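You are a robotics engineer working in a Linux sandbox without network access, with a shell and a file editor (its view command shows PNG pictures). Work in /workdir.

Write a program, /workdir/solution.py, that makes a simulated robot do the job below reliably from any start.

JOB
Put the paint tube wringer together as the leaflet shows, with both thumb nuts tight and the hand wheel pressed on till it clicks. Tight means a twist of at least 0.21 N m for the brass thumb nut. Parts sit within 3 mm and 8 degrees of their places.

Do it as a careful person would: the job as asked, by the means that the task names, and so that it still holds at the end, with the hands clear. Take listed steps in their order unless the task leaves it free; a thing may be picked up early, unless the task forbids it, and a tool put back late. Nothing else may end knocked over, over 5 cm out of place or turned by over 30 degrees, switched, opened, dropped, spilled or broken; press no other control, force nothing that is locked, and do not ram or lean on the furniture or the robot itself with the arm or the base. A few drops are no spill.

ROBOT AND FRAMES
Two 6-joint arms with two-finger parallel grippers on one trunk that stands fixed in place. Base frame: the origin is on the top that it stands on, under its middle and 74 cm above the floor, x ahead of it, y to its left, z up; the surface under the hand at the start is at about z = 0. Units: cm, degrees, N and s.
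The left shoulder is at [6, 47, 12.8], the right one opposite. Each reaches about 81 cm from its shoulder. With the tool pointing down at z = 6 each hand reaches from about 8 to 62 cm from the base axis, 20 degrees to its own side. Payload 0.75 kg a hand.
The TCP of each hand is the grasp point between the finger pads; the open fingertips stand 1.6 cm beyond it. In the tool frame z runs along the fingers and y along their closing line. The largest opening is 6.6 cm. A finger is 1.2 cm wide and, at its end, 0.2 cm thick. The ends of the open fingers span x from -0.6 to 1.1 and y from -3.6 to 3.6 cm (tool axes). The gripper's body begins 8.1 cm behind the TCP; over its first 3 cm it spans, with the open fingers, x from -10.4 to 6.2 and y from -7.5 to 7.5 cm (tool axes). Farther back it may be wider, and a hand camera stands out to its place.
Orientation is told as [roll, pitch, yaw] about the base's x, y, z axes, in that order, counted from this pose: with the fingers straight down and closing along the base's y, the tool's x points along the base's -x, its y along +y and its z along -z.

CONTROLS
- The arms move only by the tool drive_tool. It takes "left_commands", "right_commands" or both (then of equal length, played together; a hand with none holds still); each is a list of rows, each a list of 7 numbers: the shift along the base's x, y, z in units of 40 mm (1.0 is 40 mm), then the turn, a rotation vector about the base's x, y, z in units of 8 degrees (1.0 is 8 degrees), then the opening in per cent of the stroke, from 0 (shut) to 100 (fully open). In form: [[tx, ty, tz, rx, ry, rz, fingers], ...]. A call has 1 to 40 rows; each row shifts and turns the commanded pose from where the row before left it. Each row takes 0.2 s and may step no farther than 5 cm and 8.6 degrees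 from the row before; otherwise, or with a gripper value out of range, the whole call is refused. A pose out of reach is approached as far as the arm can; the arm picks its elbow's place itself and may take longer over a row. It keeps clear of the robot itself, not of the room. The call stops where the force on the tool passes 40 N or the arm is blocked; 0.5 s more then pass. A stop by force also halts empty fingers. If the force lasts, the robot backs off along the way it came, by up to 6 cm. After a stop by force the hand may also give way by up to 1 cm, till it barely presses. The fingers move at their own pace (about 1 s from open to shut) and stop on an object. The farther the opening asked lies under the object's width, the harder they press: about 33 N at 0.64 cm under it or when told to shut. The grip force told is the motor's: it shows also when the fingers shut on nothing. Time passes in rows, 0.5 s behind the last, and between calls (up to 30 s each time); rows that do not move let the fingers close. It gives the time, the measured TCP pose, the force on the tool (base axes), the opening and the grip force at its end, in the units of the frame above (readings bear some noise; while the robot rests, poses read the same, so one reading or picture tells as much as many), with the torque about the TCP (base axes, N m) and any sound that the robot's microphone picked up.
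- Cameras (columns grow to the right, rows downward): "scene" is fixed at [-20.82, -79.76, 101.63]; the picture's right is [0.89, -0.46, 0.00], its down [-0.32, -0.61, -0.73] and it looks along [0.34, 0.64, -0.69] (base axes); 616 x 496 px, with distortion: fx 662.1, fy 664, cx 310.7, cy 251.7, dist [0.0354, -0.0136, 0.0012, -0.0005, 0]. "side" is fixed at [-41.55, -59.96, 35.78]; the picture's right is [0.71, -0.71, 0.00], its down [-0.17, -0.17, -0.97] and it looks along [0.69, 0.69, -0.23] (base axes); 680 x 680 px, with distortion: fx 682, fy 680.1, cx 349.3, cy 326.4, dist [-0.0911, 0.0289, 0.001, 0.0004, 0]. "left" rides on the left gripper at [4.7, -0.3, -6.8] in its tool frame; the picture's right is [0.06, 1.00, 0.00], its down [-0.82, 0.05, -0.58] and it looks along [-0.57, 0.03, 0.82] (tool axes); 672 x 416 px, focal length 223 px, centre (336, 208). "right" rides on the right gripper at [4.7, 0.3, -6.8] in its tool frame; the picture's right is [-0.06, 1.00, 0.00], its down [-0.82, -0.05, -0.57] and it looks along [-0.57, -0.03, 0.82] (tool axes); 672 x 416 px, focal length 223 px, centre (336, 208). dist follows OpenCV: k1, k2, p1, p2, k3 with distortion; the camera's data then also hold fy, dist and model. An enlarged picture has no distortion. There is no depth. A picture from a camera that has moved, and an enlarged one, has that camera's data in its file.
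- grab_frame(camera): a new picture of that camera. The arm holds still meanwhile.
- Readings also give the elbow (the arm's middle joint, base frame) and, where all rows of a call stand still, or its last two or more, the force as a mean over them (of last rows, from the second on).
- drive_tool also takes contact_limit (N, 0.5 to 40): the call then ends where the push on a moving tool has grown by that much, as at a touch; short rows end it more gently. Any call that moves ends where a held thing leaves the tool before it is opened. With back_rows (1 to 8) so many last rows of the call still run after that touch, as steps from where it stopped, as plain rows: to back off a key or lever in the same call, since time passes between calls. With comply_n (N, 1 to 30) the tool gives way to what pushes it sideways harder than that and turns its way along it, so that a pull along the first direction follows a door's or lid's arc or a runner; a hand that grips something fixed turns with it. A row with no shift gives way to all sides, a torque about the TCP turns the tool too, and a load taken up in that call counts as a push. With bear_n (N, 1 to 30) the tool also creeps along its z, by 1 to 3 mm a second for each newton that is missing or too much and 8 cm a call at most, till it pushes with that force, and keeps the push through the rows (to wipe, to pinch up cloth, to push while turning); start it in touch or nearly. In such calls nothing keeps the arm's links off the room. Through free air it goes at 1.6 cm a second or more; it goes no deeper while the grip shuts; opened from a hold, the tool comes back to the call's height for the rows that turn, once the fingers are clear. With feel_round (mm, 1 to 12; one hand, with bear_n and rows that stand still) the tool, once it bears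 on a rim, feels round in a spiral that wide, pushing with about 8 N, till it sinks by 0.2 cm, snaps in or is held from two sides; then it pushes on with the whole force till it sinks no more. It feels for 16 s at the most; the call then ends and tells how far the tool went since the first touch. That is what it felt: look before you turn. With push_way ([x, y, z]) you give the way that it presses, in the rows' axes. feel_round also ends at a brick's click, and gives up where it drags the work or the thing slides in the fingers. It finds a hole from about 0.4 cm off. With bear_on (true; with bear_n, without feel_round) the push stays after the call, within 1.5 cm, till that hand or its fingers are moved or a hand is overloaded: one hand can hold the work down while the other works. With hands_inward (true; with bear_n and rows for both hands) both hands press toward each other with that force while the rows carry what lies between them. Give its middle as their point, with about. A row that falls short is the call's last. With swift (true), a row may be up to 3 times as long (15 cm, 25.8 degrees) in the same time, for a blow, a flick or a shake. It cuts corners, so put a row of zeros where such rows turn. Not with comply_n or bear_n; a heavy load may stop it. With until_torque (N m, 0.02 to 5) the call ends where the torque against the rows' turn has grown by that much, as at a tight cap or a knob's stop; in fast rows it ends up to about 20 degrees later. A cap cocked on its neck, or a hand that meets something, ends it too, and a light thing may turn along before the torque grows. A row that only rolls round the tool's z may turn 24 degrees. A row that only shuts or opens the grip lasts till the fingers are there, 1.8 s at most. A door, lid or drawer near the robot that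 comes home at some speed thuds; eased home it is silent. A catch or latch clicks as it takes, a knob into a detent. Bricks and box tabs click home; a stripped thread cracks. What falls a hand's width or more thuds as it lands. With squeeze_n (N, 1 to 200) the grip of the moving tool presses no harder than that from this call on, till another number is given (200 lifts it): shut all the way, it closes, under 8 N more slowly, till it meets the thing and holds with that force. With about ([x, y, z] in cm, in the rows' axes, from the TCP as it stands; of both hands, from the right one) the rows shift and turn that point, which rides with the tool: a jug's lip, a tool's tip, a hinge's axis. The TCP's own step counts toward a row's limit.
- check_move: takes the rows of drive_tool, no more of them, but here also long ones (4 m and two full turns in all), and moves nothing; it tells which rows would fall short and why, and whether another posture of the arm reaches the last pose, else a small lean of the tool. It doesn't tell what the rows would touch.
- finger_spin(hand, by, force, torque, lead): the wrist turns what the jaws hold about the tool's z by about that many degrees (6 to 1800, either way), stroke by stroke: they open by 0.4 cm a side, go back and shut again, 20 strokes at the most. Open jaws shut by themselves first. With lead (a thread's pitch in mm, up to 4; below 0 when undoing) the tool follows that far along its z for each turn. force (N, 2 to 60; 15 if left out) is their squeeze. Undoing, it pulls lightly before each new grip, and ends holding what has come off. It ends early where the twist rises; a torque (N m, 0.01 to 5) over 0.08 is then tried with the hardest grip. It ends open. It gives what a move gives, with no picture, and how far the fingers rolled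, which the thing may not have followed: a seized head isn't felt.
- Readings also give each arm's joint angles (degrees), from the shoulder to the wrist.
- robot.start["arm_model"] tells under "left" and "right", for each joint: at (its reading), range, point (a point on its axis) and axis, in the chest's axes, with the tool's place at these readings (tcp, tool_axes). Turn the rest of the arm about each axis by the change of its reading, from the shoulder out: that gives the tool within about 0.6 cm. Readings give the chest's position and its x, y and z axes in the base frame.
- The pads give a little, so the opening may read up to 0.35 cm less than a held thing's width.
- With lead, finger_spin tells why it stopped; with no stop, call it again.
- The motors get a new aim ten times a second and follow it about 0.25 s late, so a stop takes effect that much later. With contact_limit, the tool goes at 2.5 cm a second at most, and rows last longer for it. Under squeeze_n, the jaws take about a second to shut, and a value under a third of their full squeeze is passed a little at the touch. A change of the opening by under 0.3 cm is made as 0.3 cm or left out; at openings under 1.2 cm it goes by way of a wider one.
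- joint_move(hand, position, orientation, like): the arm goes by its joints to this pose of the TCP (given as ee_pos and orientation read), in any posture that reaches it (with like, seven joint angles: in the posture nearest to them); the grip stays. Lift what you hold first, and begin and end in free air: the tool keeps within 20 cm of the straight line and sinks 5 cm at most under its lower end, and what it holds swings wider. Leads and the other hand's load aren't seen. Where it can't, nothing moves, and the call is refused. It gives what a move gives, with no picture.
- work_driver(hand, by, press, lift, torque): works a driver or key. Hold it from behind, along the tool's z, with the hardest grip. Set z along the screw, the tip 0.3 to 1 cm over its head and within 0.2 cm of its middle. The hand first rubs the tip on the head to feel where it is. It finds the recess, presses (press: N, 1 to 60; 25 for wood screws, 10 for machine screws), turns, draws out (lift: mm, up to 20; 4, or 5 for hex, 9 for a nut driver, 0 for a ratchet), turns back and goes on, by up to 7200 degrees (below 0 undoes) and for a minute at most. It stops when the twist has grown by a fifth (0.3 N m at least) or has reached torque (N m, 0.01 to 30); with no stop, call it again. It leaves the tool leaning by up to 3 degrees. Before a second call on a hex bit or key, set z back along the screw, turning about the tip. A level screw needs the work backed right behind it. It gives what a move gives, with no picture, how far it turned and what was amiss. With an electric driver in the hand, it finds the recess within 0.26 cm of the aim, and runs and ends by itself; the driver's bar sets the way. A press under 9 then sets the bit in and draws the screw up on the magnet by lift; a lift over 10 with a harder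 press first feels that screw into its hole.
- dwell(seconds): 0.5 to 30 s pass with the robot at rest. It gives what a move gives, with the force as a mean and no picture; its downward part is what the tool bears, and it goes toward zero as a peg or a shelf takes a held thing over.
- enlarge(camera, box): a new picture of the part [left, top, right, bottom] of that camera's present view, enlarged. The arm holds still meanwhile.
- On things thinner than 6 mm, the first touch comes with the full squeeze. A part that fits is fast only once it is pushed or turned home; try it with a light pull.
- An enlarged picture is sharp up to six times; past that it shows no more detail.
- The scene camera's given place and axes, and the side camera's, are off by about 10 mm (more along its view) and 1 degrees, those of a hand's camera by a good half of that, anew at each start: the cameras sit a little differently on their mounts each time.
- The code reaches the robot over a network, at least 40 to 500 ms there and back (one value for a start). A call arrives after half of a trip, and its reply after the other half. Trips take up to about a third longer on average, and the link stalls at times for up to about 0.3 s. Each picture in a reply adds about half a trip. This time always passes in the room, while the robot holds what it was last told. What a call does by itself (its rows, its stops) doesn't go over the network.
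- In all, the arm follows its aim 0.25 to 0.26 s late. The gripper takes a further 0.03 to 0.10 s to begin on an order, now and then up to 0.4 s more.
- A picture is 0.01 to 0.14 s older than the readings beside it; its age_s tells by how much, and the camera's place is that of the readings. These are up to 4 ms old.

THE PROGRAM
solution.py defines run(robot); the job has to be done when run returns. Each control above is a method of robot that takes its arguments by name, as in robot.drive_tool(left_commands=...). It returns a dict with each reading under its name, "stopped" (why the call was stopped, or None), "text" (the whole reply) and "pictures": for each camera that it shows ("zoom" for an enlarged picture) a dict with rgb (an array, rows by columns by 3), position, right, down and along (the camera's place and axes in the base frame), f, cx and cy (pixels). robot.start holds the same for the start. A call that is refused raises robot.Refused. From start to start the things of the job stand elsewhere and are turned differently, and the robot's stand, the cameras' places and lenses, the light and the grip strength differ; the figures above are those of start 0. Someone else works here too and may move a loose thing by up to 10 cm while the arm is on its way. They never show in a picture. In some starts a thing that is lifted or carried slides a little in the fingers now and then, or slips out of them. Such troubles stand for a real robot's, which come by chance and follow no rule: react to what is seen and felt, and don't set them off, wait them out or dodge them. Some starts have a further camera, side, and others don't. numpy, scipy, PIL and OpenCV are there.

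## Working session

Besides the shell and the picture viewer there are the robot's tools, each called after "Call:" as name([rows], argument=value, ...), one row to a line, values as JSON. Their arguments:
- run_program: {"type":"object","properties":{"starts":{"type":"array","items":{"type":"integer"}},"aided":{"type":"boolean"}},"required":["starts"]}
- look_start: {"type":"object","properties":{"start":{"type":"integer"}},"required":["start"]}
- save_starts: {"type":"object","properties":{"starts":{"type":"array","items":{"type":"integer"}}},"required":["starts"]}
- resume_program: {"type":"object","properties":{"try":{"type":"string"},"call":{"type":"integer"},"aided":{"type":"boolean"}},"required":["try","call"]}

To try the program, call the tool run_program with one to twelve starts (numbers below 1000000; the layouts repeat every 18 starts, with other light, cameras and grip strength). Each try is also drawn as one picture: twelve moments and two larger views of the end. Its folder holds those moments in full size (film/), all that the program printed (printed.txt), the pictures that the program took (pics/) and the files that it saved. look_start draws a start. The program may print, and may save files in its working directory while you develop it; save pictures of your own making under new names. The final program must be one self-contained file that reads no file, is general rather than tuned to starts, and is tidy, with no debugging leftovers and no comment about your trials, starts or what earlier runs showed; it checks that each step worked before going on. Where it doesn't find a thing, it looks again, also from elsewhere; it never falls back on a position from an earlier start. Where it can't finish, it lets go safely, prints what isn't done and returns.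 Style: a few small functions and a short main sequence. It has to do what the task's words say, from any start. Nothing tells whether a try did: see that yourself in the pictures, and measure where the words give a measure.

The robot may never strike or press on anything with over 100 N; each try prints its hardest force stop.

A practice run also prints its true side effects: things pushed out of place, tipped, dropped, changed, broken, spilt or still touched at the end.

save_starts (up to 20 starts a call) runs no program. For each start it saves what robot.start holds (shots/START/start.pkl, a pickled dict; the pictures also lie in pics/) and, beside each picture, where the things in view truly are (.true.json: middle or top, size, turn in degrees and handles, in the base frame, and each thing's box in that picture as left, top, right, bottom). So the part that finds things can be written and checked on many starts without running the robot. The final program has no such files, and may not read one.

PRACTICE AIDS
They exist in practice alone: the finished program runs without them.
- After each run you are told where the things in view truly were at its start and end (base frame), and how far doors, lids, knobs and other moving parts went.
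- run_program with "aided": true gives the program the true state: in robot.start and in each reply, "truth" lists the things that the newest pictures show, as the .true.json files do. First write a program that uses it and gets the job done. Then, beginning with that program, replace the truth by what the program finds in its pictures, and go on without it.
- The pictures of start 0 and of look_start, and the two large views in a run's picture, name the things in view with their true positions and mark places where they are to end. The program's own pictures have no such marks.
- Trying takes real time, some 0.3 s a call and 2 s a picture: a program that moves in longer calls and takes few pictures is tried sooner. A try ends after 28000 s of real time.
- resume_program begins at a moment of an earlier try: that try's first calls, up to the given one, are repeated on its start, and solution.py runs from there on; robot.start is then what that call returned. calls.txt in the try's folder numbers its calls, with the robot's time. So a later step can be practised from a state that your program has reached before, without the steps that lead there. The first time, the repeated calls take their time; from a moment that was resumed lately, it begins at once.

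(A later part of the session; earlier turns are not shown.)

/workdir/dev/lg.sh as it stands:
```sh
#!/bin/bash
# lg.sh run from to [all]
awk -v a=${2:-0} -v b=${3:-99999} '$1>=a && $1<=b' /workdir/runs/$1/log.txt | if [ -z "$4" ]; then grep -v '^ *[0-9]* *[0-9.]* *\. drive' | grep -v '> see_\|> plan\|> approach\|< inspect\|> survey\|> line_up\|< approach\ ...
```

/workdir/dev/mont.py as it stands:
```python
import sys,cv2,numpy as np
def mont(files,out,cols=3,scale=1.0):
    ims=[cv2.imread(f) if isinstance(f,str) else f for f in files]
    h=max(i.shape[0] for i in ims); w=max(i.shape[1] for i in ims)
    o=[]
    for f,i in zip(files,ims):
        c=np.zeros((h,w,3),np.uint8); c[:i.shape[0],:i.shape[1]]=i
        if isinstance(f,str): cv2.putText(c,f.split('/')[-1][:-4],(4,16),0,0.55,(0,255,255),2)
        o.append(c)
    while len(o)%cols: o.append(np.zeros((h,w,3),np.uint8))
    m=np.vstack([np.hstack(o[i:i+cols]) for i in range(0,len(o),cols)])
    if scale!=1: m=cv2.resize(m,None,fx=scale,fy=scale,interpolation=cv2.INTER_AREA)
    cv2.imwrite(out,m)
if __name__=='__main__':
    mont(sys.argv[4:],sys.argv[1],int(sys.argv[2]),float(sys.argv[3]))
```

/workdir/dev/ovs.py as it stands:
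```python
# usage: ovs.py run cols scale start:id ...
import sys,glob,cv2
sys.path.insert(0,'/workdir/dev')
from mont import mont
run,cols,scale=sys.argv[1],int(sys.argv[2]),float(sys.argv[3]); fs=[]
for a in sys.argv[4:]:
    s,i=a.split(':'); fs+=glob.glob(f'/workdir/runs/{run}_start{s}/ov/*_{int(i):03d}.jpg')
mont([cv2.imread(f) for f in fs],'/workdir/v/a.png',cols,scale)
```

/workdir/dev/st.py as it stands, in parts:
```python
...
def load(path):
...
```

```bash
cd /workdir/dev; for s in 72 76 83 73; do echo == $s; grep -i 'snap\|click\|heard' ../runs/045_start$s/log.txt | sed 's/  */ /g' | cut -c1-260; done; for s in 83 72; do n=$(grep 'CHECKPOINT holding hand wheel' ../runs/045_start$s/log.txt | head -1 | awk '{print $1}'); ./lg.sh 045_start$s $n $((n+30)) | grep -v '> inspect\|> way_to\|> creep\|< see_held' | cut -c1-190 | head -32; done
```

```text
== 72
 666 1931.4 . drive_ r 2 {'bear_n': 9, 'push_way': [-0.21395672458135326, 0.9768426142196037, 0.0010134352608559237], 'feel_round': 4} [33.66 4.59 6.44] w 4.61 F [-1.2 -0.5 1. ] tq [-0.05, -0.11, -0.18] stopped in row 2 (right hand): it sank and bears again, o
 666 1931.4 bear 9 {'feel_round': 4} [ 0.67 -1.2 -0.16] [-1.2 -0.3 3.2] -> [ 0.27 0.03 -0.21] [-1.5 -0.3 2.1] F [-7.57, -17.66, 3.22] it sank and bears again, or is held from two sides; the com snap
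== 76
 645 1709.4 . drive_ r 6 {'bear_n': 14, 'push_way': [-0.09138245648653034, 0.9957757394574063, -0.008939986271942924]} [31.13 3.34 5.85] w 4.61 F [ -6.1 -17.1 2.4] tq [-0.05, -0.22, -0.39] heard: snap
 645 1709.4 bear 14 [ 0.16 -0.3 -0.1 ] [0.4 0. 0.9] -> [ 0.13 -0.18 -0.06] [0.3 0. 0.8] F [-10.41, -24.06, 5.12] snap
== 83
 526 1406.7 . drive_ r 12 {'bear_n': 5, 'push_way': [-0.09216471430342973, 0.9954913264125714, -0.022420626099513008]} [32.39 0.64 6.99] w 4.64 F [ -6.3 -12.7 5.5] tq [-0.2, 0.01, 0.27] heard: snap
 526 1406.7 bear 5 [-0.02 -0.86 0. ] [ 1.6 0.1 -3.1] -> [ 0.05 -0.41 -0.12] [ 0.8 0. -2.4] F [-7.7, -15.47, 4.39] snap
== 73
 493 1116.5 . drive_ r 6 {'bear_n': 14, 'push_way': [-0.0360631796325233, 0.9993420908814571, 0.0038512942595404337]} [31.57 0.2 6.7 ] w 4.6 F [ -8.7 -18.6 5.7] tq [-0.07, -0.08, -0.15] heard: snap
 493 1116.5 bear 14 [ 0.16 -0.24 -0.12] [-1.3 -0.1 2.4] -> [ 0.14 -0.07 -0.09] [-1.5 -0.1 2.4] F [-11.08, -22.4, 5.83] snap
 517 1391.6 CHECKPOINT holding hand wheel real 3149 cpu 377
 517 1391.6 > slide_in right
 519 1393.3 see WHEEL 0.67 [31.66 -1.31 5.74] rot [89.9 13.5 -7.8] #206
 520 1393.3 see FRAME 0.73 [28.35 9.91 0.01] rot [-0.4 1.7 3.3] #207
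 520 1393.3 see BRIDGED 0.71 [28.43 9.98 0.01] rot [-0.4 1.6 2.3] #208
 522 1397.6 see WHEEL 0.70 [30.88 0.67 5.71] rot [88.8 15.4 -8.9] #209
 523 1397.6 see FRAME 0.60 [28.4 9.56 0.1 ] rot [-0.1 1.6 3.9] #210
 523 1397.6 see BRIDGED 0.63 [28.22 9.94 -0.04] rot [-1.4 1.4 5.3] #211
 525 1403.3 nudge [0.27 0.03 0.17] -> [ 0.02 0. -0.02] 2 calls
 526 1406.7 bear 5 [-0.02 -0.86 0. ] [ 1.6 0.1 -3.1] -> [ 0.05 -0.41 -0.12] [ 0.8 0. -2.4] F [-7.7, -15.47, 4.39] snap
 526 1406.7 < creep_in True cpu 0.0
 526 1406.7 > press_home right
 527 1408.8 bear 14 [ 0.05 -0.41 -0.12] [ 0.8 0. -2.4] -> [ 0.11 -0.33 -0.11] [ 0.7 0. -2.4] F [-11.64, -24.32, 6.5] 
 528 1410.9 bear 16 [ 0.11 -0.33 -0.11] [ 0.7 0. -2.4] -> [ 0.15 -0.24 -0.15] [ 0.6 0. -2.3] F [-11.13, -25.58, 7.16] 
 529 1413.0 bear 18 [ 0.15 -0.24 -0.15] [ 0.6 0. -2.3] -> [ 0.27 -0.06 -0.14] [ 0.6 0. -2.3] F [-11.55, -27.31, 6.98] 
 530 1415.2 bear 20 [ 0.27 -0.06 -0.14] [ 0.6 0. -2.3] -> [ 0.36 0.12 -0.16] [ 0.6 0. -2.3] F [-12.94, -30.95, 7.21] 
 531 1417.3 bear 22 [ 0.36 0.12 -0.16] [ 0.6 0. -2.3] -> [ 0.4 0.21 -0.16] [ 0.6 0. -2.3] F [-12.62, -31.97, 7.67] 
 532 1419.4 bear 24 [ 0.4 0.21 -0.16] [ 0.6 0. -2.3] -> [ 0.57 0.59 -0.15] [ 0.5 -0. -2.5] F [-11.57, -31.96, 7.39] 
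 533 1421.5 bear 26 [ 0.57 0.59 -0.15] [ 0.5 -0. -2.5] -> [ 0.76 1.31 -0.16] [ 0.6 -0. -3. ] F [-9.77, -31.14, 7.28] 
 534 1424.2 bear 1 [ 0.76 1.31 -0.16] [ 0.6 -0. -3. ] -> [ 0.66 1.32 -0.14] [ 1.6 0.1 -3.3] F [6.65, 2.45, 3.36] 
 535 1427.8 bear 4 [ 0.66 1.32 -0.14] [ 1.6 0.1 -3.3] -> [ 0.47 1.01 -0.12] [ 1.3 0. -4.1] F [9.61, 14.84, -7.76] 
 536 1430.5 bear 1 [ 0.47 1.01 -0.12] [ 1.3 0. -4.1] -> [ 0.46 0.98 -0.1 ] [ 1.2 0. -3.9] F [7.47, 10.93, -8.35] 
 536 1430.5 < press_home True cpu 0.1
 536 1430.5 < slide_in None cpu 2.8
 538 1434.5 > check right hand wheel grip(w4.7 z[ 0.18 -0.68 -0.71] p[-0.2 0.75 1.58] True)
 539 1434.5 see FRAME 0.47 [28.65 10.4 -0.32] rot [-2.4 0.8 4.9] #212
 539 1434.5 see BRIDGED 0.56 [28.65 11.07 0.02] rot [-0. 0.8 5.5] #213
 540 1434.5 see WHEEL 0.68 [31.38 4. 5.79] rot [89.8 11. -2.4] #214
 540 1434.5 < check True cpu 2.0
 546 1449.9 END real 3278
 538 1570.1 CHECKPOINT holding hand wheel real 3379 cpu 447
 538 1570.1 > slide_in right
 540 1571.9 see WHEEL 0.56 [31.66 -1.64 5.8 ] rot [88.9 13.5 -9.9] #212
 540 1571.9 see WHEEL 0.55 [31.66 -1.64 5.79] rot [88.9 13.6 -9.9] #213
 540 1571.9 see WHEEL 0.55 [31.66 -1.64 5.79] rot [88.9 13.6 -9.9] #214
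 541 1571.9 see FRAME 0.73 [29.08 9.41 0.06] rot [-0.3 -1. 2.8] #215
 541 1571.9 see BRIDGED 0.73 [29.1 9.44 0.04] rot [-0.2 -0.9 2.4] #216
 543 1577.7 see WHEEL 0.55 [31.37 0.07 5.9 ] rot [89. 13.4 -8.9] #217
 543 1577.7 see WHEEL 0.55 [31.37 0.07 5.9 ] rot [89. 13.4 -8.9] #218
 543 1577.7 see WHEEL 0.55 [31.37 0.07 5.9 ] rot [89. 13.4 -8.9] #219
 544 1577.7 see FRAME 0.69 [29.12 9.57 0.08] rot [ 0.4 -0.7 1.9] #220
 544 1577.7 see BRIDGED 0.69 [29.11 9.56 0.08] rot [ 0.4 -0.8 2. ] #221
 547 1587.0 nudge [-0.03 -0. -0.04] -> [ 0.03 0. -0.06] 3 calls
 548 1592.2 bear 5 [ 0.09 -2.79 0.05] [-0.6 -0. 1.1] -> [ 0.43 -1.36 -0.32] [-1.3 -0.1 0.9] F [-6.15, -13.14, 2.12] 
 549 1596.2 bear 5 [ 0.43 -1.36 -0.32] [-1.3 -0.1 0.9] -> [ 0.46 -1.33 -0.36] [-1.2 -0. 1. ] F [-4.35, -14.12, 2.61] 
 549 1596.2 < creep_in False cpu 0.0
 550 1605.8 bear 9 {'feel_round': 4} [ 0.46 -1.33 -0.36] [-1.2 -0. 1. ] -> [ 0.38 -0.19 -0. ] [-3.7 -0.1 0.1] F [-3.65, -16.86, -0.06] it sank and bears again, or is held from two sides; the
 551 1608.8 bear 5 [ 0.38 -0.19 -0. ] [-3.7 -0.1 0.1] -> [ 0.5 -0.09 -0.18] [-4. -0.1 0.4] F [-4.96, -13.55, 5.32] 
 551 1608.8 < creep_in True cpu 0.0
 551 1608.8 > press_home right
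 552 1611.1 bear 14 [ 0.5 -0.09 -0.18] [-4. -0.1 0.4] -> [ 0.51 -0.06 -0.19] [-4.2 -0.2 0.5] F [-10.61, -23.87, 7.73] 
 553 1613.3 bear 16 [ 0.51 -0.06 -0.19] [-4.2 -0.2 0.5] -> [ 0.55 0.02 -0.19] [-4.3 -0.2 0.6] F [-9.8, -25.52, 8.97] 
 554 1615.6 bear 18 [ 0.55 0.02 -0.19] [-4.3 -0.2 0.6] -> [ 0.61 0.17 -0.2 ] [-4.5 -0.2 0.7] F [-10.74, -27.81, 8.84] 
 555 1617.8 bear 20 [ 0.61 0.17 -0.2 ] [-4.5 -0.2 0.7] -> [ 0.67 0.26 -0.2 ] [-4.5 -0.2 0.7] F [-11.63, -29.64, 9.54] 
 556 1620.1 bear 22 [ 0.67 0.26 -0.2 ] [-4.5 -0.2 0.7] -> [ 0.79 0.49 -0.17] [-4.6 -0.2 0.7] F [-12.57, -32.74, 9.35] 
 557 1622.3 bear 24 [ 0.79 0.49 -0.17] [-4.6 -0.2 0.7] -> [ 0.87 0.68 -0.18] [-4.5 -0.2 0.6] F [-12.43, -33.4, 10.39] 
 558 1624.6 bear 26 [ 0.87 0.68 -0.18] [-4.5 -0.2 0.6] -> [ 1.11 1.33 -0.16] [-4.5 -0.2 0.4] F [-11.25, -33.2, 9.78] 
 559 1627.4 bear 1 [ 1.11 1.33 -0.16] [-4.5 -0.2 0.4] -> [ 1.07 1.35 -0.15] [-3.5 -0.1 -0.4] F [5.48, -1.4, 6.75] 
 560 1631.1 bear 4 [ 1.07 1.35 -0.15] [-3.5 -0.1 -0.4] -> [ 0.55 -0.17 -0.26] [-3.7 -0.1 -0.3] F [8.57, 10.57, -3.28] 
 561 1633.9 bear 1 [ 0.55 -0.17 -0.26] [-3.7 -0.1 -0.3] -> [ 0.46 -0.57 -0.24] [-3.7 -0.1 -0.2] F [6.8, 9.84, -3.36] 
 561 1633.9 < press_home True cpu 0.1
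 561 1633.9 < slide_in None cpu 5.2
```

```bash
cd /workdir/dev; python3 ovs.py 045 3 0.66 76:229 76:234 76:237 76:241 76:244 76:247
```

```text
(no output)
```

View /workdir/v/a.png

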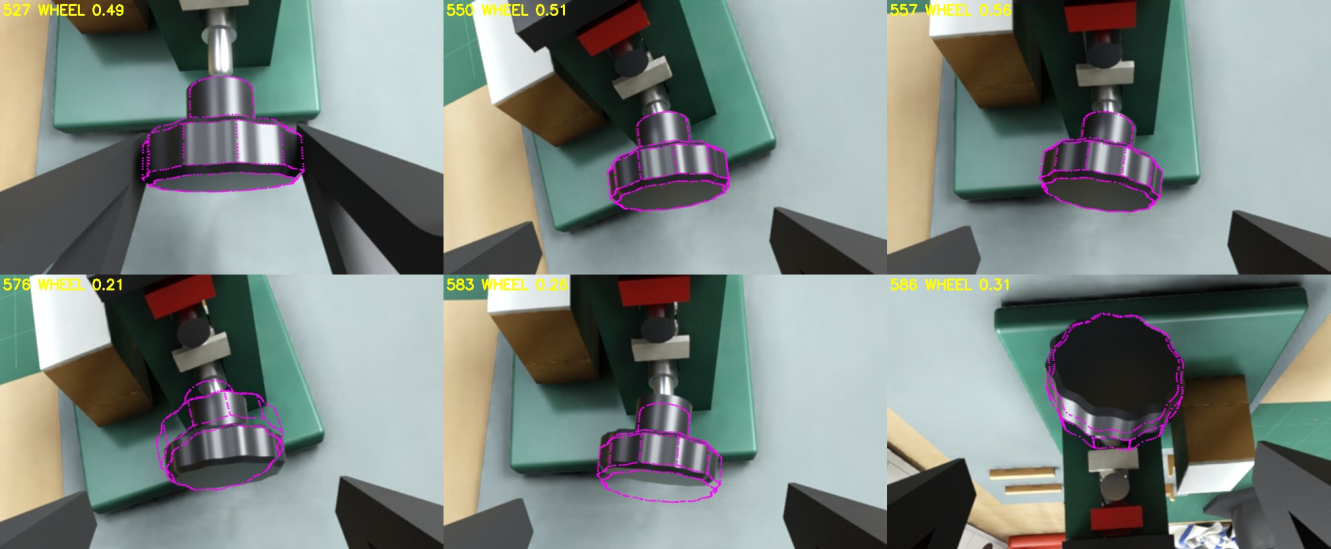

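```bash
cd /workdir/dev; cat > a5.py <<'E'
from st import *
run,a,z=sys.argv[1],int(sys.argv[2]),int(sys.argv[3])
D,_=pickle.load(open(f'/workdir/runs/{run}/data.pkl','rb'))
for d in D:
    if a<=d['call']<=z: print(d['call'],d['hand'][0],'q0',np.degrees(d['q0']),'s0',np.degrees(d['s0']),'aim',np.degrees(d['aims'][0]-d['q0']),np.degrees(d['aims'][-1]-d['q0']),'dq',np.degrees(d['q']-d['q0']))
E
python3 a5.py 045_start76 521 536; python3 a5.py 045_start72 541 548;  python3 -c "
from st import *
b=load('045_start76/ck_522.pkl'); print(np.degrees(b.hands['right'].offsets), np.degrees(b.hands['left'].offsets))"
```

```text
522 r q0 [ 28.32 -42.41  54.87   2.09  89.4   69.23] s0 [ 0.13 -1.12 -0.55 -0.21  0.31  0.2 ] aim [ 0.   -2.27 -4.11  0.11  5.    0.59] [ 20.11 -16.51  43.68  57.41 -54.37  16.56] dq [ 20.35 -18.31  43.43  53.77 -54.76  20.85]
523 r q0 [ 48.67 -60.72  98.29  55.87  34.64  90.07] s0 [ 0.19  1.12  0.55  0.21 -0.31 -0.2 ] aim [ 0.73  2.27 -2.02  1.26  0.01 -0.9 ] [ 1.26  3.43 -3.53  2.28  0.45 -1.57] dq [ 1.31  2.53 -3.47  1.7  -0.12 -0.97]
526 r q0 [ 49.99 -58.18  94.82  57.57  34.52  89.11] s0 [ 0.19  1.12 -0.55  0.21  0.31 -0.2 ] aim [ 0.96  1.83 -2.19 -1.7   0.58  2.65] [ 1.73  2.56 -3.86 -3.21  0.87  5.13] dq [ 1.55  1.4  -3.17 -2.76  0.34  4.68]
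529 r q0 [ 51.54 -56.78  91.66  54.81  34.86  93.78] s0 [ 0.19  1.12 -0.55 -0.21  0.31  0.2 ] aim [-5.61  0.    0.    0.   12.11  0.  ] [-2.72  0.    0.    0.    5.91  0.  ] dq [-3.    0.1   0.01 -0.1   6.59  0.34]
530 r q0 [ 48.54 -56.67  91.66  54.71  41.45  94.13] s0 [ 1.5  -0.1  -0.01  0.1  -3.3  -0.17] aim [ 3.85 -0.1  -0.01  0.1  -7.74  3.32] [ 1.84 -0.1  -0.01  0.1  -3.73  1.57] dq [ 0.71  0.    0.04  0.14 -1.27  1.59]
531 r q0 [ 49.25 -56.67  91.7   54.85  40.18  95.71] s0 [-0.35 -0.1  -0.05 -0.04  0.63 -0.79] aim [ 1.65 -0.1  -0.05 -0.04 -3.22  4.91] [ 0.71 -0.1  -0.05 -0.04 -1.42  2.36] dq [ 1.07 -0.03 -0.02  0.06 -2.27  3.3 ]
532 r q0 [ 50.32 -56.7   91.68  54.91  37.91  99.01] s0 [-0.54 -0.07 -0.03 -0.1   1.14 -1.65] aim [-4.42 -0.07 -0.03 -0.1   9.55  4.16] [-2.12 -0.07 -0.03 -0.1   4.63  1.99] dq [-2.   -0.01  0.02 -0.37  4.5   3.78]
533 r q0 [ 48.33 -56.71  91.7   54.54  42.41 102.79] s0 [ 1.   -0.07 -0.05  0.27 -2.25 -1.89] aim [ 2.41 -0.07 -0.05  0.27 -4.67  3.63] [ 1.12 -0.07 -0.05  0.27 -2.2   1.72] dq [ 0.58 -0.04  0.09  0.31 -0.99  3.6 ]
534 r q0 [ 48.91 -56.75  91.8   54.85  41.42 106.39] s0 [-0.29 -0.03 -0.14 -0.04  0.49 -1.8 ] aim [ 1.79 -0.03 -0.14 -0.04 -3.3   5.52] [ 0.78 -0.03 -0.14 -0.04 -1.47  2.67] dq [ 1.24  0.04 -0.07 -0.62 -2.13  4.73]
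535 r q0 [ 50.15 -56.72  91.72  54.23  39.29 111.12] s0 [-0.62 -0.06 -0.07  0.58  1.06 -2.36] aim [ 0.19  1.12 -0.55 -0.21 -0.31  0.2 ] [ 0.19  1.12 -0.55 -0.21 -0.31  0.2 ] dq [ 2.4   2.61 -4.74 -3.07 -1.4   6.32]
536 r q0 [ 52.55 -54.11  86.99  51.16  37.89 117.44] s0 [ 0.19  1.12 -0.55 -0.21 -0.31  0.2 ] aim [ 0.19  1.12 -0.55 -0.21 -0.13  0.2 ] [ 0.19  1.12 -0.55 -0.21 -0.13  0.2 ] dq [ 0.01  0.04 -0.05 -0.01  0.    0.02]
542 r q0 [ 49.27 -58.1   95.55  60.86  33.21  88.47] s0 [ 0.19  1.12 -0.55  0.21 -0.31 -0.2 ] aim [ 1.18  1.9  -2.06 -1.24 -0.7   1.73] [ 2.14  2.7  -3.6  -2.28 -1.07  3.23] dq [ 1.86  1.57 -2.8  -1.46 -0.74  2.28]
545 r q0 [ 51.13 -56.53  92.75  59.4   32.47  90.76] s0 [ 0.19  1.12 -0.55 -0.21 -0.31  0.2 ] aim [-1.02  0.    0.    0.    2.19  0.  ] [-0.43  0.    0.    0.    0.96  0.  ] dq [-0.46  0.1  -0.25 -0.17  1.21  0.39]
546 r q0 [ 50.67 -56.43  92.5   59.22  33.68  91.14] s0 [ 0.23 -0.1   0.25  0.17 -0.61 -0.19] aim [-1.51 -0.1   0.25  0.17  3.29  0.  ] [-0.67 -0.1   0.25  0.17  1.51  0.  ] dq [-1.21 -0.   -0.02  0.05  2.32 -0.04]
547 r q0 [ 49.46 -56.43  92.48  59.27  36.    91.11] s0 [ 0.61 -0.09  0.27  0.12 -1.16  0.02] aim [ 1.79 -0.09  0.27  0.12 -3.23  1.39] [ 0.81 -0.09  0.27  0.12 -1.48  0.6 ] dq [ 0.65  0.01 -0.01 -0.17 -0.86  0.82]
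548 r q0 [ 50.1  -56.43  92.48  59.11  35.14  91.93] s0 [-0.32 -0.1   0.28  0.29  0.43 -0.41] aim [ 0.19  1.12 -0.55 -0.21 -0.31  0.2 ] [ 0.19  1.12 -0.55 -0.21 -0.31  0.2 ] dq [ 1.2   2.28 -3.47 -2.77 -0.54  3.51]
[ 0.06  0.09 -0.45  2.78 -1.59  0.48] [ 0.85 -0.24  0.43  0.53  2.15  0.83]
```

```bash
cd /workdir && wc -l src/*.py && cat src/h_fit.py src/m_main.py
```

```text
  140 src/a_geo.py
  154 src/b_pic.py
  203 src/c_shapes.py
  212 src/d_kin.py
  159 src/e_cal.py
  100 src/f_see.py
  216 src/g_pick.py
  193 src/h_fit.py
   52 src/m_main.py
  236 src/z_dev.py
 1665 total


# ---------------------------------------------------------------- fitting the parts

TIGHT, AMPLE = 0.28, 0.36  # N m at the wrist: the 0.21 asked for plus the wrist's friction, and that with a reserve


def way_in(bench, part):
    return bench.frame[:3, 1] if part.kind is WHEEL else -bench.frame[:3, 2]


def goal(bench, hand, short=0.0):
    """The tool's pose with the held part this far short of its place."""
    home = bench.frame @ hand.part.place
    R = hand.part.kind.align(home[:3, :3] @ hand.grip.pose[:3, :3] @ hand.held[:3, :3], home[:3, :3])
    return pose(home[:3, 3] - short * way_in(bench, hand.part), R) @ inv(hand.held)


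def shortfall(bench, part, T):
    """How far a part at pose T still has to go."""
    return (bench.frame @ part.place - T)[:3, 3] @ way_in(bench, part)


def line_up(bench, hand):
    """Brings the held part just short of where it meets the frame, and in line with its place."""
    kind = hand.part.kind
    if kind is PLATE:  # it hides the frame, which has to be seen from beside it
        hand.move(pose(-7 * bench.frame[:3, 0]) @ goal(bench, hand, kind.entry + 2.5), pace=2)
        see_frame(bench, hand)
    for short in (2.5, 0.6):
        hand.move(goal(bench, hand, kind.entry + short), pace=1.2)
        see_held(bench, hand)
        if kind is not PLATE:
            see_frame(bench, hand)
    hand.nudge(apply(hand.held, kind.keys), apply(goal(bench, hand) @ hand.held, kind.keys), way_in(bench, hand.part), kind.play)


def creep_in(bench, hand):
    """Lets the held part creep toward its place till it gets no farther. Tells whether it is in."""
    part, left = hand.part, shortfall(bench, hand.part, hand.load)
    for _ in range(4):
        hand.bear(way_in(bench, part), left + 2, 5)
        before, left = left, shortfall(bench, part, hand.load)
        if left < part.kind.loose + 0.2 or before - left < 0.15:
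            break
    if part.kind is NUT:  # on its stud it stands hardly lower than on top of it
        see_held(bench, hand)
        see_frame(bench, hand)
        if shortfall(bench, part, hand.load) < -0.25:
            raise Mishap('it slides down its stud, so it is the wrong way up')
    return shortfall(bench, part, hand.load) < part.kind.loose + 0.35


def feel_in(bench, hand):
    hand.bear(way_in(bench, hand.part), 0, 9, feel_round=4)
    return creep_in(bench, hand)


def press_home(bench, hand):
    """Presses the wheel harder and harder till it clicks; if nothing is heard, a light pull tells whether it is fast."""
    wheel, start, way = hand.part, hand.tool, way_in(bench, hand.part)
    for force in range(14, 31, 2):
        hand.bear(way, 1.5, force)
        wheel.fast = any(word in str(hand.reply.get('heard')) for word in ('snap', 'click'))
        if wheel.fast or hand.reply['stopped'] or (hand.tool - start)[:3, 3] @ way > 1.2:
            break
    hand.bear(way, 2, 1)
    if not wheel.fast:
        hand.bear(-way, 3, 4)
        wheel.fast = (hand.tool - start)[:3, 3] @ way > -0.5
        hand.bear(-way, 2, 1)
    return wheel.fast


def slide_in(bench, hand):
    """Puts the held part into its place. Where it sticks, it feels for the way in, or draws back and begins anew."""
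    part = hand.part
    for _ in range(4):
        if shortfall(bench, part, hand.load) > part.kind.entry:
            line_up(bench, hand)
        if (creep_in(bench, hand) or feel_in(bench, hand)) and (part.kind is not WHEEL or press_home(bench, hand)):
            return
        hand.bear(-way_in(bench, part), part.kind.entry + 3 - shortfall(bench, part, hand.load), 5)
    raise Mishap('it will not go in')


def check(bench, hand, part, grip):
    """Looks whether the part shows in its place, from over this grip. One that has stuck on its way in is taken again."""
    see_frame(bench, hand)
    kind, home = part.kind, bench.frame @ part.place
    view = hand.look(home[:3, 3], kind.shape.radius + 1.5, bench.cover(part))
    guesses = [pose(-short * way_in(bench, part)) @ home for short in np.arange(0, kind.entry + 0.1, 0.3)]
    agrees, T = search(view, kind.shape, guesses, leeway(0.2, 3))
    part.fitted = agrees > 0.54 and shortfall(bench, part, T) < kind.loose + 0.3 and (part.fast or kind is not WHEEL)
    if agrees > 0.54 and not part.fitted:
        grasp(bench, hand, part, grip, T)
    return part.fitted or hand.part is part


def fit_part(bench, hand):
    part, grip = hand.part, hand.grip
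    slide_in(bench, hand)
    hand.let_go(min(grip.width + (3 * GAP if part.kind.loose else GAP), WIDEST))
    hand.move(backed(hand.tool, 6), pace=1.2)
    if not check(bench, hand, part, grip):
        raise Mishap('it does not show in its place')


def reach_nut(bench, hand, nut):
    """Winds the wrist back and brings the open fingers down round a nut on its stud. Gives how high it stands."""
    hand.anchor()
    hand.roll(-160)
    hand.sense()
    down, seat = way_in(bench, nut), bench.frame @ nut.place
    view = hand.look(seat[:3, 3], 3, bench.cover(nut))
    agrees, T = search(view, NUT.shape, [pose(-short * down) @ seat for short in (0, 0.3, 0.6)], leeway((1.2, 1.2, 0.15), 1))
    if agrees < 0.45:
        raise Mishap('it does not show on its stud')
    high = shortfall(bench, nut, T)
    bench.frame = pose((T - seat)[:3, 3] + high * down) @ bench.frame  # the strokes shift the frame a little
    T = pose(T[:3, 3] + (high - FINGERTIP - 0.05) * down, onto(hand.tool[:3, 2], down) @ hand.tool[:3, :3]) @ pose(-0.25 * X)
    for _ in range(4):
        hand.move(T, pace=1.2)
        if (abs(inv(T) @ hand.tool)[:3, 3] < (0.25, 0.5, 0.25)).all():
            break
    return high


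def draw_tight(hand):
    """Turns a nut on by small steps in the hardest grip, and gives the most that the torque came to."""
    hand.set_fingers(0)
    most = 0.0
    for _ in range(10):
        most = max(most, hand.roll(np.degrees(hand.q[5]) + 3))
        if most > AMPLE:
            break
    return most


def tighten(bench, nut):
    """Runs a nut down its stud, stroke by stroke, then draws it tight."""
    hand, snug, torques = bench.hands[nut.hand], False, []
    for _ in range(20):
        high = reach_nut(bench, hand, nut)
        if snug and high < 0.3:
            torques.append(draw_tight(hand))
            nut.fast, snug = max(torques) > (AMPLE if len(torques) < 3 else TIGHT), torques[-1] > 0.18
        else:
            hand.set_fingers(0, squeeze=23)
            hand.roll(160, until_torque=0.12)
            snug = bool(hand.reply['stopped']) or high < 0
        hand.let_go(4.4)
        hand.move(backed(hand.tool, 3), pace=2)
        if nut.fast:
            return
    raise Mishap('it does not get tight')


# ---------------------------------------------------------------- after a mishap

def put_aside(bench, hand):
    """Lowers what the hand holds onto a free place till it touches, and leaves it there."""
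    part, R = hand.part, onto(hand.tool[:3, 2], -Z) @ hand.tool[:3, :3]
    drop = min(part.kind.shape.radius, 4) + FINGERTIP + 1
    hand.bear(-way_in(bench, part), 4, 5)
    places = free_spots(bench, part)
    spot = places[np.argmin([strain(hand, pose(p + 3 * Z, R), WIDEST, bench.obstacles(part)) + 0.05 * n for n, p in enumerate(places)])]
    visit(bench, hand, pose(spot + drop * Z, R))
    hand.bear(-Z, drop + 1, 3)
    hand.let_go(min(hand.width + 2 * GAP, WIDEST))
    hand.move(backed(hand.tool, STANDOFF), pace=2)
    inspect(bench, hand, part, spot, 3)


def free_hands(bench):
    """Gets both hands empty and up into free air."""
    for hand in bench.hands.values():
        if hand.part:
            put_aside(bench, hand)
        hand.let_go(min(hand.width + GAP, WIDEST))
        hand.move(above(hand.tool), pace=2)
        hand.opening = WIDEST


def recover(bench, part):
    """Frees the hands. A part that has been lost from sight may be in its place after all."""
    free_hands(bench)
    hand = bench.hands[part.hand]
    fitting = [grip for grip in part.kind.grips if fitting_strain(bench, hand, part, grip) < np.inf]
    for grip in sorted(fitting, key=lambda grip: grip.cost)[:2 if part.pose is None else 0]:
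        visit(bench, hand, backed(bench.frame @ part.place @ grip.pose, 7))
        if check(bench, hand, part, grip):
            return


# ---------------------------------------------------------------- the job

def prepare(bench):
    calibrate(bench)
    find_leaflet(bench)
    survey(bench, bench.parts)


def advance(bench, part):
    """Takes the next step with a part: fetches it, fits it or tightens it."""
    hand = bench.hands[part.hand]
    if part.fitted:
        tighten(bench, part)
    elif hand.part:
        fit_part(bench, hand)
    else:
        fetch(bench, part)
        visit(bench, hand, goal(bench, hand, part.kind.entry + 4))


def assemble(bench, part):
    """Works at one part till it is done, and starts over after each mishap."""
    step = advance
    for _ in range(18):
        try:
            step(bench, part)
            step = advance
        except Mishap as mishap:
            print(f'{part.name}: {mishap}')
            step = recover if step is advance else advance
        if part.done:
            return
    raise Mishap(f'the {part.name} could not be fitted')


def run(robot):
    bench = Bench(robot)
    try:
        prepare(bench)
        for part in bench.parts:
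            assemble(bench, part)
        print('The wringer is put together.')
    except Mishap as mishap:
        print(f'Stopped, as {mishap}. Not done:', ', '.join(part.name for part in bench.parts if not part.done))
    try:
        free_hands(bench)
        for hand in bench.hands.values():
            hand.travel(station(hand))
    except Mishap as mishap:
        print(f'The hands could not be withdrawn, as {mishap}.')
```

```bash
cd /workdir && cat src/d_kin.py
```

```text
# ---------------------------------------------------------------- the arms

UPPER_ARM, FOREARM, WRIST, REACH, TRUNK = 30.594, 30.0, 20.0, 59.6, 5.0
FLANGE = np.array([[0, 0, 1.0], [0, 1, 0], [-1, 0, 0]])
LOWEST, HIGHEST = np.radians([[-170, -160, -5, -120, 12, -168], [170, -12, 160, 120, 121, 168]])
LAG = np.radians([0.19, 1.12, 0.55, 0.21, 0.31, 0.2])  # how far friction holds each joint back from its aim
STIFFNESS, IDLE_TORQUE = np.degrees([1.7, 1.7, 1.7, 0.55, 0.55, 0.17]), np.array([0, -0.7, -0.25, 0, 0, 0])  # N m a radian, N m
FOCAL, PICTURE, CRUISE = 223, np.array([672, 416]), 19.0


class Mishap(Exception):
    """A step didn't work; the part has to be looked for and taken again."""


def about(axis, angle):
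    R, c, s = np.eye(3), np.cos(angle), np.sin(angle)
    i, j = (axis + 1) % 3, (axis + 2) % 3
    R[i, i], R[i, j], R[j, i], R[j, j] = c, -s, s, c
    return R


def downward(yaw=0.0, pitch=0.0, roll=0.0):
    return turn(Z, yaw) @ turn(Y, pitch) @ turn(X, roll) @ np.diag([-1.0, 1, -1])


def backed(T, distance):
    return T @ pose(-distance * Z)


def above(T):
    return pose(Z * max(0, CRUISE - T[2, 3])) @ T


def forward(shoulder, q):
    A = about(2, q[0]) @ about(1, q[1])
    B = A @ about(1, q[2])
    C = B @ about(0, q[3]) @ about(1, q[4]) @ about(0, q[5])
    return pose(shoulder + UPPER_ARM * A[:, 0] + FOREARM * B[:, 0] + WRIST * C[:, 0], C @ FLANGE)


def joints(shoulder, T):
    w = backed(T, WRIST)[:3, 3] - shoulder
    d = np.linalg.norm(w)
    lift = np.arcsin(w[2] / d) + np.arccos(np.clip((UPPER_ARM ** 2 + d * d - FOREARM ** 2) / (2 * UPPER_ARM * d), -1, 1))
    bend = np.arccos(np.clip((d * d - UPPER_ARM ** 2 - FOREARM ** 2) / (2 * UPPER_ARM * FOREARM), -1, 1))
    swing = np.arctan2(w[1], w[0])
    M = (about(2, swing) @ about(1, bend - lift)).T @ T[:3, :3] @ FLANGE.T
    return np.array([swing, -lift, bend, np.arctan2(M[1, 0], -M[2, 0]), np.arccos(np.clip(M[0, 0], -1, 1)), np.arctan2(M[0, 1], M[0, 2])])


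class Hand:
    """One arm with its gripper and camera. q is the joints as read, q + offsets as they truly are, q + slack as last ordered."""

    def __init__(self, robot, name, side):
        self.robot, self.name, self.side, self.shoulder = robot, name, side, np.array([6, 47 * side, 12.8])
        self.offsets, self.slack, self.opening = np.zeros(6), np.zeros(6), WIDEST
        self.part = self.held = self.grip = None  # what it holds, that part's pose in the tool's axes, and the grip as planned
        self.read(robot.start)
        self.order = self.tool[:3, :3]  # the tool's turn as last ordered
        camera = robot.start['pictures'][name]
        axes = Rotation.from_matrix(np.c_[camera['right'], camera['down'], camera['along']]).as_matrix()
        self.mount = inv(self.tool) @ pose(camera['position'], axes)

    def read(self, reply):
        roll, pitch, yaw = reply[self.name + '_orientation']
        self.q = joints(self.shoulder, pose(reply[self.name + '_ee_pos'], downward(yaw, pitch, roll)))
        self.width, self.reply = reply[self.name + '_width'], reply

    def call(self, control, **arguments):
        try:
            self.read(getattr(self.robot, control)(**arguments))
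        except self.robot.Refused as refusal:
            raise Mishap(f'the robot refused a move ({refusal})')

    def at(self, q):
        return forward(self.shoulder, q + self.offsets)

    @property
    def tool(self):
        return self.at(self.q)

    @property
    def load(self):
        return self.tool @ self.held

    def solve(self, T):
        """The joint readings for pose T, or for a pose near it if T is out of reach."""
        w = backed(T, WRIST)[:3, 3] - self.shoulder
        short = min(0, np.sqrt(max(REACH ** 2 - w[2] ** 2, 1)) / np.hypot(*w[:2]) - 1)
        return (joints(self.shoulder, pose(short * w * [1, 1, 0]) @ T) - self.offsets).clip(LOWEST, HIGHEST)

    def reaches(self, T):
        """Whether the arm gets to T with some play in its joints, and with its forearm clear of the trunk."""
        q, wrist = self.solve(T), backed(T, WRIST)[:3, 3]
        if np.linalg.norm(wrist - self.shoulder) > REACH - 0.8 or (q < LOWEST + 0.1).any() or (q > HIGHEST - 0.1).any():
            return False
        return np.hypot(*np.linspace(self.shoulder, wrist, 30)[:, :2].T).min() > TRUNK

    def play(self, rows, **options):
        for row in rows:
            self.order = Rotation.from_rotvec(8 * row[3:], degrees=True).as_matrix() @ self.order
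        for i in range(0, len(rows), 40):
            commands = [[*map(float, row), min(100.0, 100 * self.opening / WIDEST)] for row in rows[i:i + 40]]
            self.call('drive_tool', **{self.name + '_commands': commands}, **options)
            if self.reply['stopped']:
                break

    def sense(self):
        """Tells from the motors' torques how far the joints' aims lie beyond them."""
        force, torque = np.array(self.reply[self.name + '_contact_force']), np.array(self.reply[self.name + '_ft_torque'])
        here, *moved = [backed(forward(self.shoulder, self.q + 1e-5 * e), WRIST) for e in np.eye(7, 6, -1)]
        work = np.array([force @ (T - here)[:3, 3] / 100 + torque @ rotvec(T[:3, :3] @ here[:3, :3].T) for T in moved])
        self.slack = (-work / 1e-5 - IDLE_TORQUE) / STIFFNESS

    def anchor(self):
        """Orders the present pose anew, so that the ordered turn is known exactly."""
        place = dict(position=self.reply[self.name + '_ee_pos'], orientation=self.reply[self.name + '_orientation'])
        self.call('joint_move', hand=self.name, **place)
        self.order = downward(*place['orientation'][::-1])

    def roll(self, to, **options):
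        """Rolls the wrist alone to this angle. Gives the torque against it."""
        angle = to - np.degrees(self.q[5])
        n = int(abs(angle) / 23.5) + 1
        self.play([np.r_[0, 0, 0, self.order[:, 2] * angle / n / 8]] * n, **options)
        return -np.sign(angle) * self.tool[:3, 2] @ self.reply[self.name + '_ft_torque']

    def drive(self, aims, **options):
        """Orders the joints through these aims, a row or more for each."""
        rows, last = [], self.q + self.slack
        for aim in aims:
            A, B = forward(self.shoulder, last), forward(self.shoulder, aim)
            step = np.r_[(B[:3, 3] - A[:3, 3]) / 4, np.degrees(rotvec(B[:3, :3] @ A[:3, :3].T)) / 8].round(7)
            n = int(max(np.linalg.norm(step[:3]) / 1.2, np.linalg.norm(step[3:]) / 1.05)) + 1
            rows, last = rows + [step / n] * n, aim
        self.play(rows, **options)
        self.slack = 0 * LAG if self.reply['stopped'] else last - self.q
        if self.part and self.width < self.grip.width / 2:
            self.part = None
            raise Mishap('it left the fingers')

    def move(self, *poses, pace=3.5):
        """Goes straight from pose to pose through free air, each joint's aim ahead by its lag."""
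        aims, last, slack = [], self.q, self.slack.clip(-LAG, LAG)
        for T in poses:
            start, goal = last, self.solve(T)
            a, b = self.at(start)[:3, 3], self.at(goal)[:3, 3]
            n = int(max(np.linalg.norm(b - a) / pace, abs(goal - start)[3:].max() / np.radians(7))) + 1
            for t in np.r_[1:n, n - 0.5, n - 0.15, n] / n:
                q = self.solve(pose(a + t * (b - a), self.at(start + t * (goal - start))[:3, :3]))
                slack, last = (slack + 4 * (q - last)).clip(-LAG, LAG), q
                aims.append(q + slack)
        self.drive(aims)
        if self.reply['stopped']:
            raise Mishap('the arm was stopped: ' + str(self.reply['stopped']))
        if np.linalg.norm((self.at(last) - self.tool)[:3, 3]) > 3:
            raise Mishap(f'the {self.name} arm fell short')
        self.slack = np.where(abs(slack) < LAG, self.slack.clip(-LAG, LAG), slack)

    def travel(self, T):
        """Goes to T; unless it is close by, up and over everything."""
        step = twist(inv(self.tool) @ T)
        near = np.linalg.norm(step[:3]) < 3 and np.linalg.norm(step[3:]) < 0.3
        self.move(*([] if near else [above(self.tool), above(T)]), T)

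    def bear(self, way, distance, force, **options):
        """Creeps straight along way, about so far, or till it presses with that force."""
        lead = (4 * (self.solve(pose(0.5 * way) @ self.tool) - self.q)).clip(-LAG, LAG) if distance else self.slack
        self.drive([self.q + lead] * int(np.clip(distance / 0.22, 2, 40)), bear_n=force, push_way=[*map(float, way)], **options)
        self.slack = 0 * LAG if self.reply['stopped'] else lead

    def set_fingers(self, opening, squeeze=200):
        self.opening = opening
        self.play([np.zeros(6)], squeeze_n=squeeze)

    def let_go(self, opening):
        self.part = None
        self.set_fingers(opening)
        self.sense()

    def rates(self, points):
        """How points in the tool's axes move with each joint."""
        return np.array([apply(self.at(self.q + 1e-5 * e), points) - apply(self.tool, points) for e in np.eye(6)]) / 1e-5

    def nudge(self, points, goals, way, play):
        """Lines points in the tool's axes up with their goals, seen along way. Friction holds the arm while its light joints are tapped."""
        def miss():
            return ((goals - apply(self.tool, points)) @ flat).ravel()
        flat, light = np.eye(3) - np.outer(way, way), np.array([1, 0, 0, 0, 1, 1])
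        boost, before, rest = np.zeros(6), np.zeros(6), self.q
        for n in range(10):
            if np.linalg.norm(miss().reshape(-1, 3), axis=1).max() < play + 0.008 * n:
                break
            J, start = (self.rates(points) @ flat).reshape(6, -1).T * light, np.where(light, self.q, rest)
            step = np.linalg.solve(J.T @ J + 0.3 * np.eye(6), J.T @ miss())
            step *= abs(step) * np.linalg.norm(J, axis=0) / len(points) ** 0.5 > 0.45 * play
            boost *= step * before > 0
            tap = start + step + np.sign(step) * LAG * (0.9 + boost)
            self.drive([tap, tap, start + step / 2])
            boost, before = np.where((self.q - start) * np.sign(step) < 0.3 * abs(step), boost + 0.3, boost / 2), step
            self.slack += 0.5 * light * (self.q - start - step)  # a joint that strays shows where its aim truly lies

    def look(self, point, radius, cover=()):
        """A picture round a point, wide enough for a ball of that radius."""
        camera = self.tool @ self.mount
        c = apply(inv(camera), point)
        half = PICTURE / 2 * np.clip(FOCAL * radius * np.linalg.norm(c) / c[2] ** 2 / (PICTURE[1] / 2), 1 / 6, 1)
        middle = np.clip(PICTURE / 2 + FOCAL * c[:2] / max(c[2], 1), half, PICTURE - half)
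        reply = self.robot.enlarge(camera=self.name, box=[round(v) for v in (*(middle - half), *(middle + half))])
        return View(reply['pictures']['zoom'], camera, [(fingers_shape(round(self.width, 1)), self.tool), *cover])
```

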